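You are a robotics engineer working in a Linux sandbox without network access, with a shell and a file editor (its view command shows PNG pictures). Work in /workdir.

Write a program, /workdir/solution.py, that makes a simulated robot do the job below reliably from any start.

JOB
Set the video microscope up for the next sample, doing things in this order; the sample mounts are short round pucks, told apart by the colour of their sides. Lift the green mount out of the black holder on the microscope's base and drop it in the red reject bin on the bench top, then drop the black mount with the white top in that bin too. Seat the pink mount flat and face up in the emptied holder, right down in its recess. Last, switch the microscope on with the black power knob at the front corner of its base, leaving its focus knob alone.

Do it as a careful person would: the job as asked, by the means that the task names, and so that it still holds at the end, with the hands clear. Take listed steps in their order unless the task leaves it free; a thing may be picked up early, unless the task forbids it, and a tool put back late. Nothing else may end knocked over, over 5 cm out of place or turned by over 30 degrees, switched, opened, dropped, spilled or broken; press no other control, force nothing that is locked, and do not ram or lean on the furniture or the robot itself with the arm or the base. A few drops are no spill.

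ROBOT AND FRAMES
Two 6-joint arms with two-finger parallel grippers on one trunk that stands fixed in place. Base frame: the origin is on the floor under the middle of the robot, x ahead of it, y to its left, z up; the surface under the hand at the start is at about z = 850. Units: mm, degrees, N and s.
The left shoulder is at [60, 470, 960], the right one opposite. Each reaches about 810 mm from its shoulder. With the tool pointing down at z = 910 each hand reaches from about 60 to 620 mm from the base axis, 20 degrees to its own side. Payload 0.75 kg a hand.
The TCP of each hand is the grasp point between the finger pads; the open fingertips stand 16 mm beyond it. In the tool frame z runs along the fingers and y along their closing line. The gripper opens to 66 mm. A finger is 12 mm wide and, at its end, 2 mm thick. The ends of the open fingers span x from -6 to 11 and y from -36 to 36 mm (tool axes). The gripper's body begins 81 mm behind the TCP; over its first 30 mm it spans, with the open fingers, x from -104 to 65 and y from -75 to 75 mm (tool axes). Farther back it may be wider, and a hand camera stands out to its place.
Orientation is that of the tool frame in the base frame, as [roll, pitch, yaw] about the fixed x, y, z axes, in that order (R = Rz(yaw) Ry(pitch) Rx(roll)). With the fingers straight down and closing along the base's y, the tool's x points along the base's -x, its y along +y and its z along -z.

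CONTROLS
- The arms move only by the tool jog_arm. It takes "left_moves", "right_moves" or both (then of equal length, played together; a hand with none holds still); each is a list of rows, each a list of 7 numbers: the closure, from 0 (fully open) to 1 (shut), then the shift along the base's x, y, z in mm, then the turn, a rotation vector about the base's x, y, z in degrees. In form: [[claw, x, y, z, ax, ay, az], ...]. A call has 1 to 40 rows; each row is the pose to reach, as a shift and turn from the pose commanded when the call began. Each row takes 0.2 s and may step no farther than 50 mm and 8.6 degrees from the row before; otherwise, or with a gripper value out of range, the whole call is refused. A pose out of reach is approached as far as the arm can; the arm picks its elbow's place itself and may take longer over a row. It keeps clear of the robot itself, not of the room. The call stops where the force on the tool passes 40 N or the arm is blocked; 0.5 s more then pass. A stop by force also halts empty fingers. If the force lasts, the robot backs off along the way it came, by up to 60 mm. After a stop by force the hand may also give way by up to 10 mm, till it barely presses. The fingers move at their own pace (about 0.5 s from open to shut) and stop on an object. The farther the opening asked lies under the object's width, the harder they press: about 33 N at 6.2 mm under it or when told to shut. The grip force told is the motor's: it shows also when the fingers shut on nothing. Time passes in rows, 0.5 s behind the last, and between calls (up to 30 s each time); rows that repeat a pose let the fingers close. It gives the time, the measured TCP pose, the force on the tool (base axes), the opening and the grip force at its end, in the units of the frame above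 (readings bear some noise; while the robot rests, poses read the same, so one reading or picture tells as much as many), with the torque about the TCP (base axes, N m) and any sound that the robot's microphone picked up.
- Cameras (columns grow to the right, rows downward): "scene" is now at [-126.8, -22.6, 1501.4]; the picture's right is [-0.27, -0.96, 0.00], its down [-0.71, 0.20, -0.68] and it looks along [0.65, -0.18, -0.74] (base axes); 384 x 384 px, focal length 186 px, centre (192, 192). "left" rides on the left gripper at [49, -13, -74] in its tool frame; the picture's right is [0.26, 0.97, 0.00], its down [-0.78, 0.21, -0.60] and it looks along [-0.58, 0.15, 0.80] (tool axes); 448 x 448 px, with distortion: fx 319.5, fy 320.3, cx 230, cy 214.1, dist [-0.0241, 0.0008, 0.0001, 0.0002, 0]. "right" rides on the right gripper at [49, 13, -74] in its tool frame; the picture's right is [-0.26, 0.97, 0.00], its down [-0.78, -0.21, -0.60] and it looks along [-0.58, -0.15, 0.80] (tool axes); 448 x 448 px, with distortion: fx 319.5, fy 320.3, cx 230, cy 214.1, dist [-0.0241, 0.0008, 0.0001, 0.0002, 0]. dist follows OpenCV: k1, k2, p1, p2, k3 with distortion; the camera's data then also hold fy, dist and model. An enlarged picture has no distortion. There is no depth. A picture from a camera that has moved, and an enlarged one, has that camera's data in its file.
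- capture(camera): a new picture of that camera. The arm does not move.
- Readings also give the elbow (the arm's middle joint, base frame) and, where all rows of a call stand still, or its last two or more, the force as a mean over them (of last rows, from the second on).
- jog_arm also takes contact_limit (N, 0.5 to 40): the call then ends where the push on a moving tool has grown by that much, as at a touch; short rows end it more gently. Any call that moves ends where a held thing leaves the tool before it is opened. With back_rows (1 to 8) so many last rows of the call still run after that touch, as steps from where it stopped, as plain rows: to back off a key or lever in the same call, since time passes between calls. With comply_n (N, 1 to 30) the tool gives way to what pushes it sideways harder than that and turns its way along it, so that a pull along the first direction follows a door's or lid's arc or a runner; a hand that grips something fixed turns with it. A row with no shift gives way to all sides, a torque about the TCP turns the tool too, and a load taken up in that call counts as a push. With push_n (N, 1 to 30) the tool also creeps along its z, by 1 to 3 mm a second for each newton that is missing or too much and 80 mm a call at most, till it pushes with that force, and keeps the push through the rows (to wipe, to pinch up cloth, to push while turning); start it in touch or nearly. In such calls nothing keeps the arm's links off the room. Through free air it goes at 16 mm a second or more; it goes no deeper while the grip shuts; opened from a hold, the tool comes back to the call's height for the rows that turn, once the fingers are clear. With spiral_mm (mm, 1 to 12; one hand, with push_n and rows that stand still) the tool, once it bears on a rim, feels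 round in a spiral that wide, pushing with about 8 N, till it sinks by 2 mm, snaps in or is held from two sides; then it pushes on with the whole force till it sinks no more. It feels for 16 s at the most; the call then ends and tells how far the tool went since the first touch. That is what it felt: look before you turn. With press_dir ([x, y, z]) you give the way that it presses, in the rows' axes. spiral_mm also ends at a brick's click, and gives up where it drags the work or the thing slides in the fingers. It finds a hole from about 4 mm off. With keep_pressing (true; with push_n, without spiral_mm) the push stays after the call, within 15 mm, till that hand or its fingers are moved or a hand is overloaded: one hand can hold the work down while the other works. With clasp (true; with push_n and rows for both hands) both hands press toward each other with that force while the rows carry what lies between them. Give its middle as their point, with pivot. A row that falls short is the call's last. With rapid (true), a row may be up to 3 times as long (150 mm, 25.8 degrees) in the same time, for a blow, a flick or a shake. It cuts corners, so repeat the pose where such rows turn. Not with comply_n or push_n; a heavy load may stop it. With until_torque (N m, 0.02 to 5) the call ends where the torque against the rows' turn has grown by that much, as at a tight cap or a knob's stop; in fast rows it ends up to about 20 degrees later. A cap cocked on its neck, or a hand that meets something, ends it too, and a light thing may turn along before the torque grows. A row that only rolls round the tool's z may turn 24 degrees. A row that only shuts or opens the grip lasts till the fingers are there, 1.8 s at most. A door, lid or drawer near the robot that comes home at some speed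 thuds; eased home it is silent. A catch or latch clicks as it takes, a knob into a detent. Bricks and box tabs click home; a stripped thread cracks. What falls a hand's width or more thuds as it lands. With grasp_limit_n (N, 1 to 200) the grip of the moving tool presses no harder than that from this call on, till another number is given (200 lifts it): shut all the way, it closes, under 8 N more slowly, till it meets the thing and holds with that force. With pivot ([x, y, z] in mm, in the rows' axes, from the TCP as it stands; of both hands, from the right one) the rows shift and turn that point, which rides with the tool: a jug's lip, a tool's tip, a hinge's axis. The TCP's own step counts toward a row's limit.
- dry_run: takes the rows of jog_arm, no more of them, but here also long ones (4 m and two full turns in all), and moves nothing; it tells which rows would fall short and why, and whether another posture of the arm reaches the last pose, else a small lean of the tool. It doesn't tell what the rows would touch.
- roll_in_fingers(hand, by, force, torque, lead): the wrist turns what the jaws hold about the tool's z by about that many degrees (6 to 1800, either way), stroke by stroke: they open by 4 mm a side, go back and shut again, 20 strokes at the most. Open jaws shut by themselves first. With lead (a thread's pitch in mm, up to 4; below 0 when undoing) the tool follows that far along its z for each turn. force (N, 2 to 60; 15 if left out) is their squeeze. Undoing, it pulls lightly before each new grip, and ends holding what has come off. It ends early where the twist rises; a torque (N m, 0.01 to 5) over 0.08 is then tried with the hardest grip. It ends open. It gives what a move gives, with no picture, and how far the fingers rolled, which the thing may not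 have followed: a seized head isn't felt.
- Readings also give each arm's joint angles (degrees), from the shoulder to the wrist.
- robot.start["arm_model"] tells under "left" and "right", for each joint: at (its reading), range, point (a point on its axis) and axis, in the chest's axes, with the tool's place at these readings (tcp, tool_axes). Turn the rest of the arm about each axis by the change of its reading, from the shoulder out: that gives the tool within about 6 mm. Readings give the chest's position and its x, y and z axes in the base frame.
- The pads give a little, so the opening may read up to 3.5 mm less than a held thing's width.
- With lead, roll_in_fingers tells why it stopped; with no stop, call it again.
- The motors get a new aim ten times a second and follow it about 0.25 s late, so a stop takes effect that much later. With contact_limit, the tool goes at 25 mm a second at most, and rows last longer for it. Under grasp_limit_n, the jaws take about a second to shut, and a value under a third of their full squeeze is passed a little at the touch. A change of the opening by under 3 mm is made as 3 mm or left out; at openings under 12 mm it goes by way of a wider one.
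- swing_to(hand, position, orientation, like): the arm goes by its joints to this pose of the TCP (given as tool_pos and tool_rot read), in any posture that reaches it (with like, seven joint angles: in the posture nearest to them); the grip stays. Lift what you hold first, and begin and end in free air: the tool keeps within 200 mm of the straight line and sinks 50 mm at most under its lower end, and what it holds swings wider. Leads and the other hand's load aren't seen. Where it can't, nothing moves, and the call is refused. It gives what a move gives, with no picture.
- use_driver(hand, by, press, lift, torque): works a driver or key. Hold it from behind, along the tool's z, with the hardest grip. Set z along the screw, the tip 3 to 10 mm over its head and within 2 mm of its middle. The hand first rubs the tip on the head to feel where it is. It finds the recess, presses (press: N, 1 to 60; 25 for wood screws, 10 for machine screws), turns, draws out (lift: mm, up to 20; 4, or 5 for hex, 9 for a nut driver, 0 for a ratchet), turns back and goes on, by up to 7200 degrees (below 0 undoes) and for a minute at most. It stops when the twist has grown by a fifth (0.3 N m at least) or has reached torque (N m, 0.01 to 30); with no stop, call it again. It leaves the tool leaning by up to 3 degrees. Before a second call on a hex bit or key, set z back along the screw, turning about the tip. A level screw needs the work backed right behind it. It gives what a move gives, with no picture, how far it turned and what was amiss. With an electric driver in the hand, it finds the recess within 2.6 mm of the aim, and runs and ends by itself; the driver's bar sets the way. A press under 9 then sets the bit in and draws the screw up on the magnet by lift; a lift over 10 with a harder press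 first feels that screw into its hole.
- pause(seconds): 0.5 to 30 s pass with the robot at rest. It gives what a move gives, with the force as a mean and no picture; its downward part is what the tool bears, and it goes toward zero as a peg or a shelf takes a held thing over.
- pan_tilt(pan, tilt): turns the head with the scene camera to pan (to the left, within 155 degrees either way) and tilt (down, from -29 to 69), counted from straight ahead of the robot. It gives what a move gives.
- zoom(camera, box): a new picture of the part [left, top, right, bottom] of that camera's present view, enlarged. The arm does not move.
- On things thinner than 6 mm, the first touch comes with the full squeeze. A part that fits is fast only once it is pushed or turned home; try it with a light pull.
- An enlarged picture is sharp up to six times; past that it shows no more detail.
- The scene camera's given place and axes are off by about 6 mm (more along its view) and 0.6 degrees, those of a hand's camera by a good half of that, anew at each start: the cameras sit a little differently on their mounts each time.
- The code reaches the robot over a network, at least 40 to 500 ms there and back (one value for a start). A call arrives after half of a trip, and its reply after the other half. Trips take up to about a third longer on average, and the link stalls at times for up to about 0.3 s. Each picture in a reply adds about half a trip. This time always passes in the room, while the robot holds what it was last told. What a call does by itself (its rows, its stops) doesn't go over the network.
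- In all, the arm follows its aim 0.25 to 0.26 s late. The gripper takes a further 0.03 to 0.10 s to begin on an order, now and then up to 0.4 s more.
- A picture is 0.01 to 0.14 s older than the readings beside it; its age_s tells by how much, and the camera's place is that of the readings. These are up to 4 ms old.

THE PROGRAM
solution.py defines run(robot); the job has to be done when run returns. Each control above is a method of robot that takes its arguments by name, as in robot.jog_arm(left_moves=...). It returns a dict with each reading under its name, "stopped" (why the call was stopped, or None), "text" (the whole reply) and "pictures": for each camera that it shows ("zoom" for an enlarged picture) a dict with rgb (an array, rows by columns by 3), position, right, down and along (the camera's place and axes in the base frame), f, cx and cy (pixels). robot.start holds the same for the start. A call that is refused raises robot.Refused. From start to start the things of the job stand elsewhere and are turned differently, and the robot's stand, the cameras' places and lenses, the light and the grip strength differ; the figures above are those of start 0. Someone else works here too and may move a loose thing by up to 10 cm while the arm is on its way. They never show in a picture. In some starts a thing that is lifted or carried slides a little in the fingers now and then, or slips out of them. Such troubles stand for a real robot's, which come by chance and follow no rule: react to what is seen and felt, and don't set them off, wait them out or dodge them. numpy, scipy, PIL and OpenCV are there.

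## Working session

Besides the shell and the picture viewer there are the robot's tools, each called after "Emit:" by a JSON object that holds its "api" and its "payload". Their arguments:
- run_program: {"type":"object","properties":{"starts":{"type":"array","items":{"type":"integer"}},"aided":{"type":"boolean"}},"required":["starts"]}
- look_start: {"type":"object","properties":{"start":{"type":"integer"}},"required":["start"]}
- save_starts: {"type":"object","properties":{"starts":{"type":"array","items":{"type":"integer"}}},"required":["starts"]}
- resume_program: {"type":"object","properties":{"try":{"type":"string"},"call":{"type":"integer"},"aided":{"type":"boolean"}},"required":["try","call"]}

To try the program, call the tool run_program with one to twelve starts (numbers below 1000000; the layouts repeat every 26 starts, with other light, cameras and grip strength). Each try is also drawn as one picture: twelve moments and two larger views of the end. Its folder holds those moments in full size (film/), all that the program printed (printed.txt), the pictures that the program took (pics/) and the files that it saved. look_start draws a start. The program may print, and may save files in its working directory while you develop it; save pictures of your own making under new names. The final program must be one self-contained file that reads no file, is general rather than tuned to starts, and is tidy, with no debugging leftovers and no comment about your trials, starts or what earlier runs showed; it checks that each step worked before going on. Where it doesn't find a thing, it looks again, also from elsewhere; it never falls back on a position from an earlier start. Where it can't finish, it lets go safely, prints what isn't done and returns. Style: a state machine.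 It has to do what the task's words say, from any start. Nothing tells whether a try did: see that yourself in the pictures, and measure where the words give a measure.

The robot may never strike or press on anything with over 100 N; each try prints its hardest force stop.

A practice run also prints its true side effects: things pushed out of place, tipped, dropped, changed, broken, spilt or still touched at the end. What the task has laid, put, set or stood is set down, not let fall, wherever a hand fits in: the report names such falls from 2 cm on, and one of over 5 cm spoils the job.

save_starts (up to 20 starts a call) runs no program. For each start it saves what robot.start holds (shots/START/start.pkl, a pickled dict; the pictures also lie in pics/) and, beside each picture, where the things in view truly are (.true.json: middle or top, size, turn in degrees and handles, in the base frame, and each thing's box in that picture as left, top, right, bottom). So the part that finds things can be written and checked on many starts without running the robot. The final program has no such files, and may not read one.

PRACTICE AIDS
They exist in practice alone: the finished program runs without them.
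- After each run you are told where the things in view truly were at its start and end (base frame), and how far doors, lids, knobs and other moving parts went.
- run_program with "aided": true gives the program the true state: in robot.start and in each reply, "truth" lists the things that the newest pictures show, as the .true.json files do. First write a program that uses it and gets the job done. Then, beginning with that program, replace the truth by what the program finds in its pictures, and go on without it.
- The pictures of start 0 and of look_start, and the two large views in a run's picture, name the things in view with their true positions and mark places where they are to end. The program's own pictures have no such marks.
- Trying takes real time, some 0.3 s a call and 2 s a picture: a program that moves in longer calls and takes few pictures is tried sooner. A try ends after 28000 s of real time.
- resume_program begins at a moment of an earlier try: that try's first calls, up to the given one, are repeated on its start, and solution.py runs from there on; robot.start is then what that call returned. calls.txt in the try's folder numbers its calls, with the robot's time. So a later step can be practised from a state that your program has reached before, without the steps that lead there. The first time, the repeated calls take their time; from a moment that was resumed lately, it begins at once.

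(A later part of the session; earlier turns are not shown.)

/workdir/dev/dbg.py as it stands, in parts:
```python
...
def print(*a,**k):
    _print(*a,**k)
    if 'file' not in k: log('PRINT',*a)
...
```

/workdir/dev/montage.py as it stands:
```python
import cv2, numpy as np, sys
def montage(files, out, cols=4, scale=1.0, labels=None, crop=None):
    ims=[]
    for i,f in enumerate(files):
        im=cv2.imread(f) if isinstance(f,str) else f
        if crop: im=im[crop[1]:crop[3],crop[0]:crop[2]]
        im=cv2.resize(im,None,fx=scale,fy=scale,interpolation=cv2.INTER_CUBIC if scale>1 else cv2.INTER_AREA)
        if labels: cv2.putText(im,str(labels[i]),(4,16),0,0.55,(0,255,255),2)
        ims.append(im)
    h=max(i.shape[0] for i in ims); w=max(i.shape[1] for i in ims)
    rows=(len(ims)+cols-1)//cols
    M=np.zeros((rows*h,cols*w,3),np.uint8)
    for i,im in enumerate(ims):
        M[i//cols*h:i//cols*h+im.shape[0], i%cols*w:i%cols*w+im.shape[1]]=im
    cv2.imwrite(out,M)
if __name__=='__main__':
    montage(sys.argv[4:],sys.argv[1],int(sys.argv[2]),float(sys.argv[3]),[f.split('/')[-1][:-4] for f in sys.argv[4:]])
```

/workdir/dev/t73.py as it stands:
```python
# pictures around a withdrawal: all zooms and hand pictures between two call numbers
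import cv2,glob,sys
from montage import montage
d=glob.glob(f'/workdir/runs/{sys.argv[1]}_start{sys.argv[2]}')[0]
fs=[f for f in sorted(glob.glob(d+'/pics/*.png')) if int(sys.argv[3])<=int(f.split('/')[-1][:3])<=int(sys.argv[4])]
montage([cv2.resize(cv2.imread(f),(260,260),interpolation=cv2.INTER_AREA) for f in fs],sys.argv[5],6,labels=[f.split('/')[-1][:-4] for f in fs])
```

View /workdir/dev/m.png

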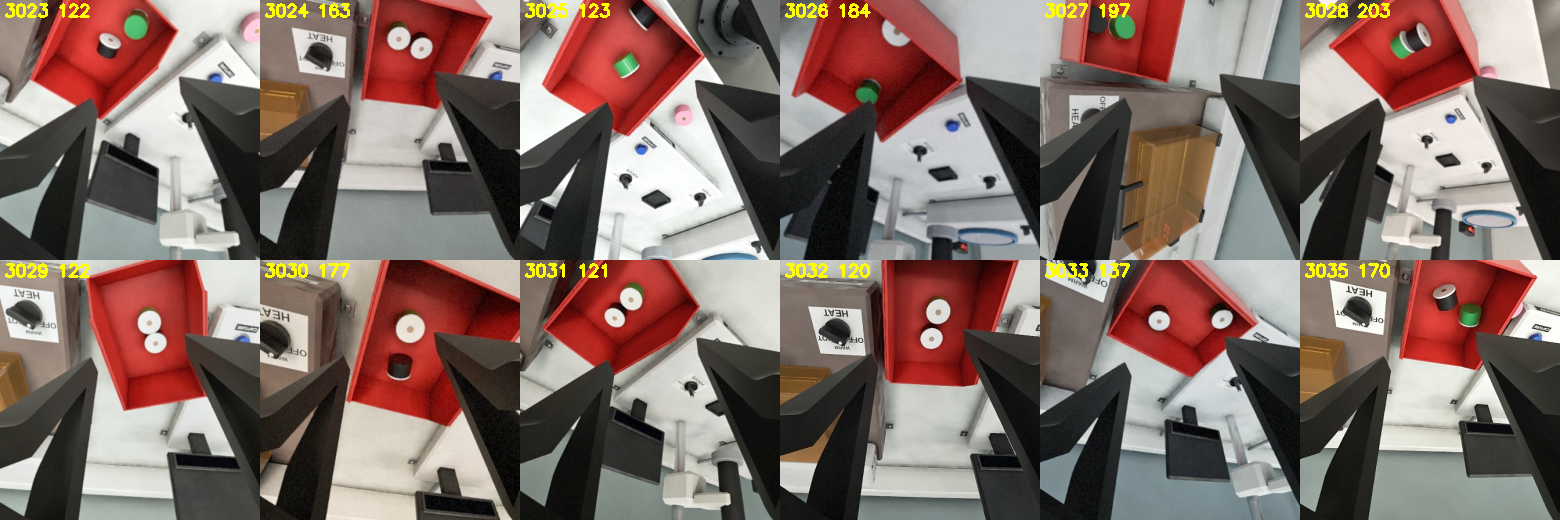

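View /workdir/dev/m2.png

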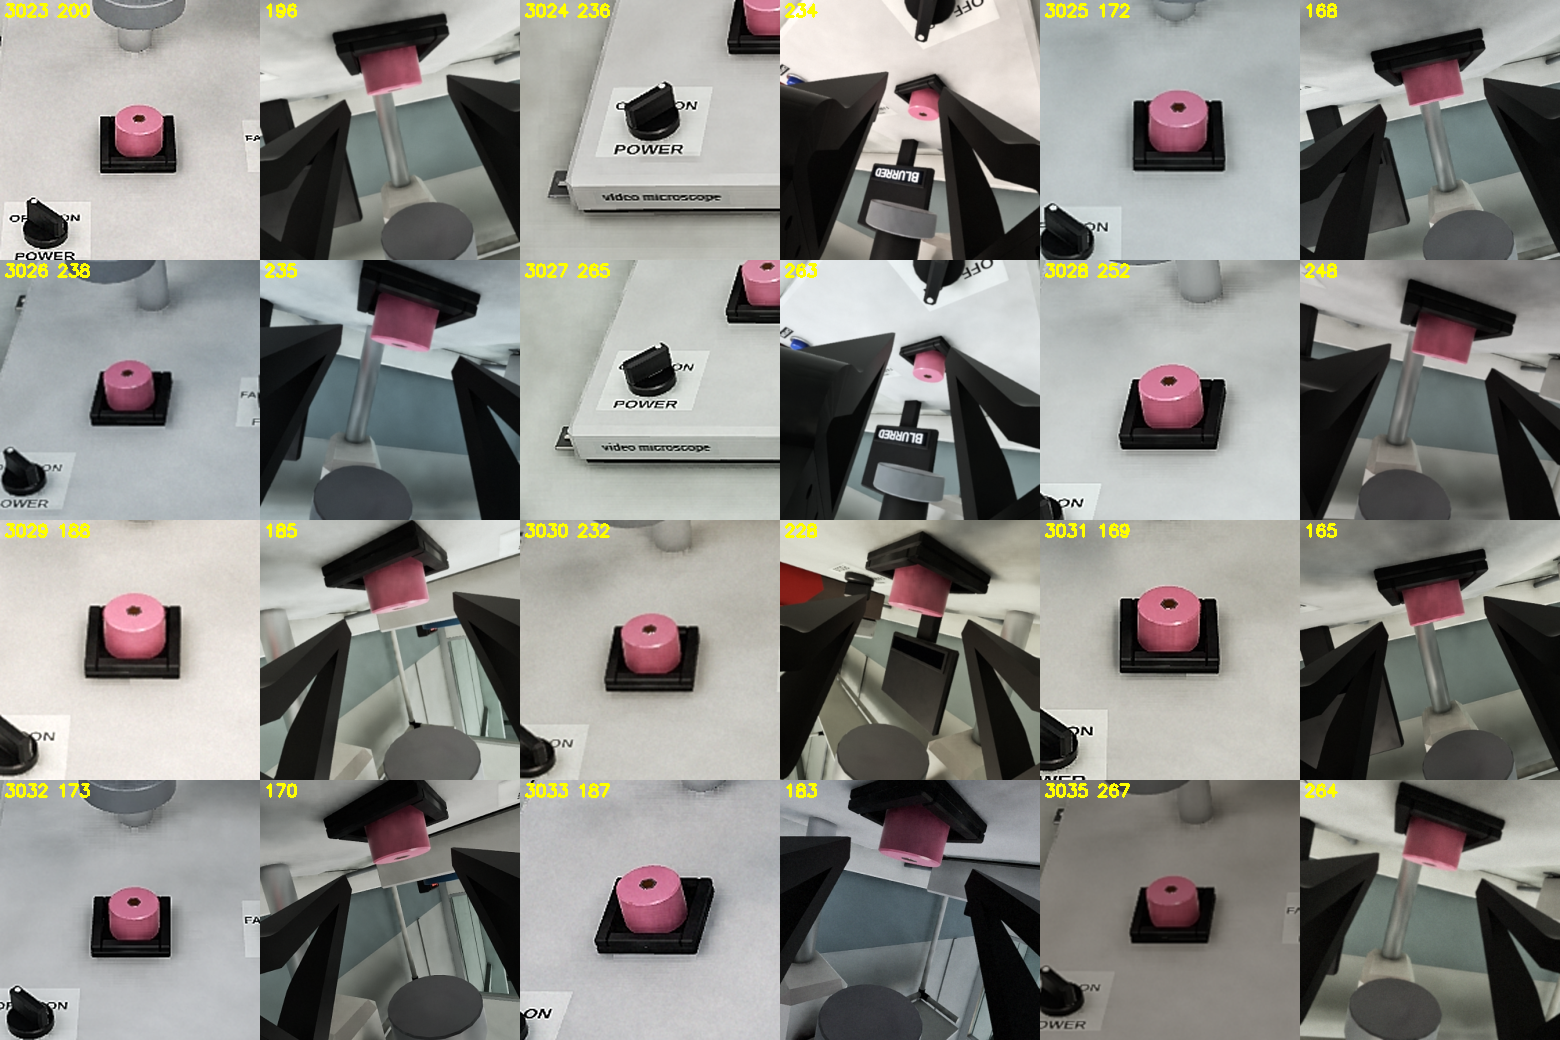

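```bash
cd /workdir/dev && python3 t73.py 034 3023 125 156 m2.png; python3 t73.py 034 3026 85 119 m3.png; python3 - <<'P'
import cv2,numpy as np,glob
ims=[cv2.imread(f'/workdir/dev/{n}.png') for n in ('m2','m3')]
cv2.imwrite('/workdir/dev/m2.png',np.vstack(ims))
d='/workdir/runs/034_start3027/pics/'
fs=[f for f in sorted(glob.glob(d+'*.png')) if 185<=int(f.split('/')[-1][:3])<=201]
print([f.split('/')[-1] for f in fs])
im=cv2.imread(d+'197_right.png')
im=(np.clip(im/255.,0,1)**.6*255).astype(np.uint8)
a=cv2.resize(im[:160,20:240],(660,480),interpolation=cv2.INTER_CUBIC)
rest=[cv2.resize(cv2.imread(f),(480,480)) for f in fs if 'zoom' in f][-2:]
cv2.imwrite('/workdir/dev/m.png',np.hstack([a]+rest))
P
```

```text
['187_right.png', '188_zoom.png', '197_right.png', '199_zoom.png', '200_zoom.png']
```

View /workdir/dev/m.png

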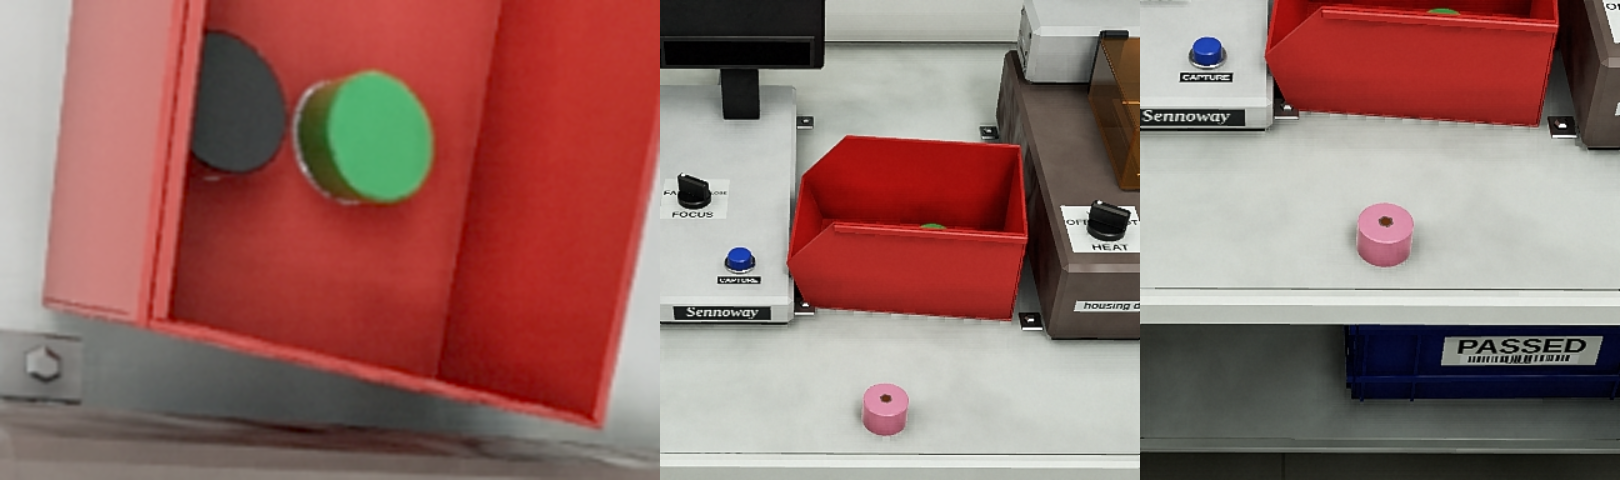

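View /workdir/dev/m2.png

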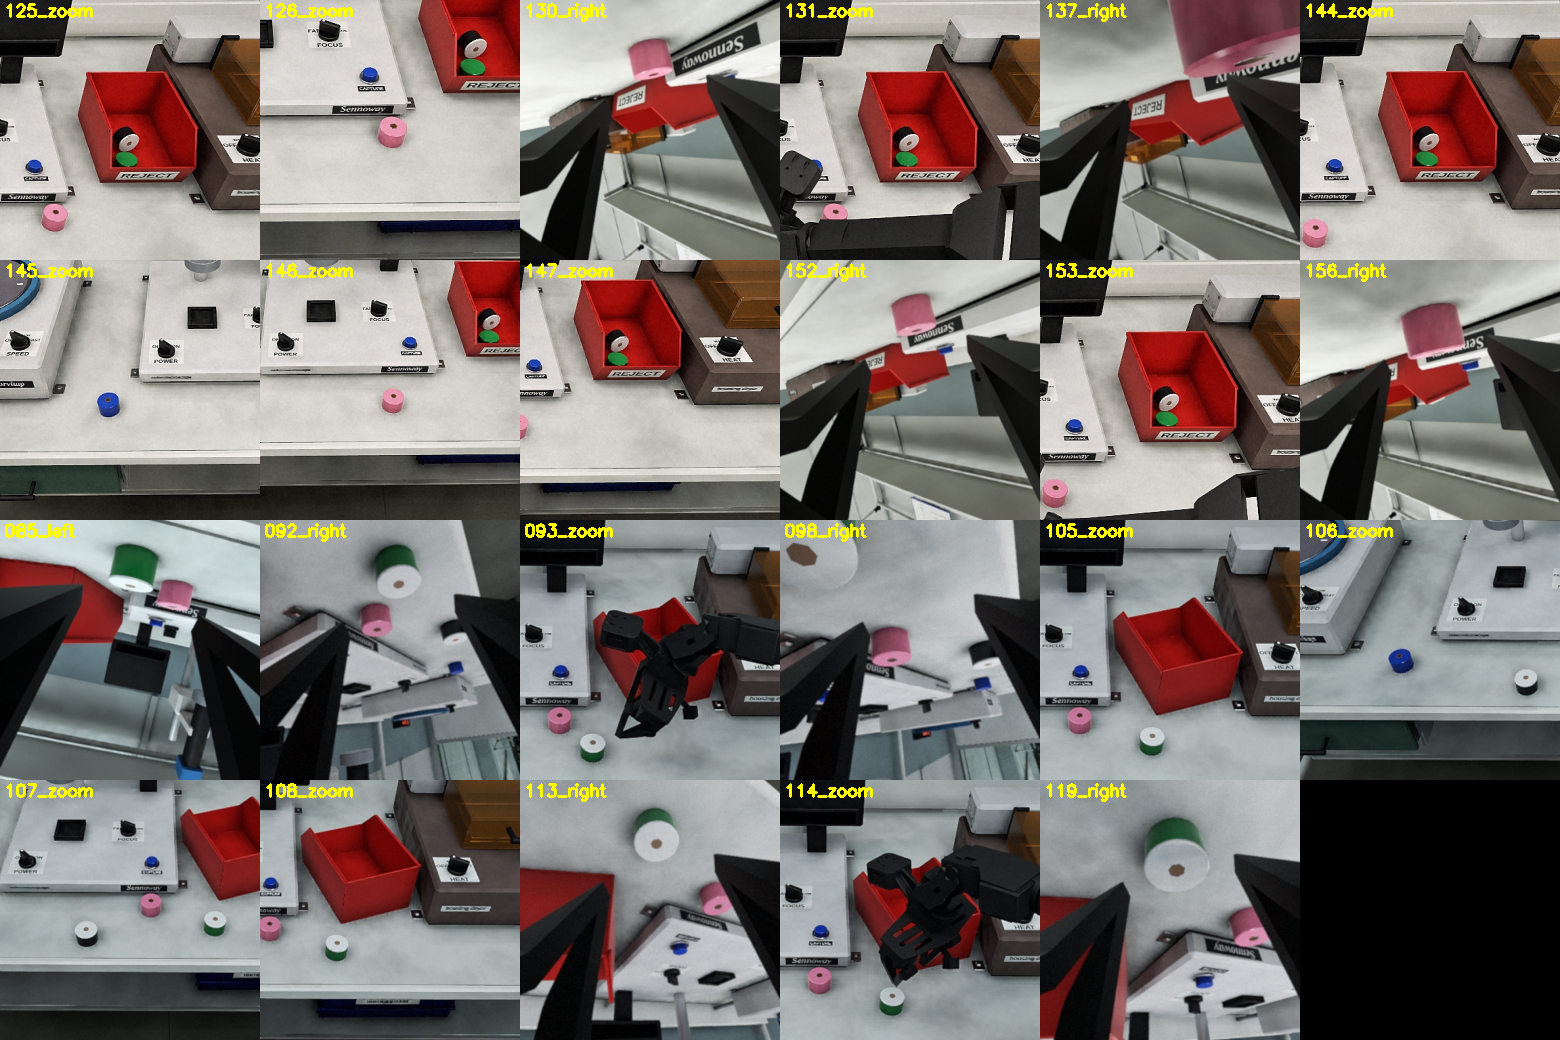

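```bash
cd /workdir && md5sum solution.py runs/034_start3035/solution.py runs/033_start3034/solution.py && grep -nE "\bopen\(|pickle|truth|imwrite|import os|import sys" solution.py; grep -n "print(" solution.py; cat runs/03[34]_*/printed.txt | sort | uniq -c
```

```text
70d325155c71b346bff59ef8e95e158d  solution.py
70d325155c71b346bff59ef8e95e158d  runs/034_start3035/solution.py
70d325155c71b346bff59ef8e95e158d  runs/033_start3034/solution.py
1687:                print(f"{state.name}: {trouble}")
1889:            print(f"the hand camera does not show the {self.colour} mount well; the fingers feel it")
1936:                print(f"The {colour} mount was let go in the bin and lies nowhere else, though it is not seen there.")
2016:        print("The job is done.")
2025:                print(f"GIVE_UP: {trouble}")
2034:        print(f"Not done: {'; '.join(undone)}.")
      1 PICK: the black mount is no longer there
      1 PICK: the green mount is no longer there
      2 PICK: the pink mount is no longer there
     24 The job is done.
```

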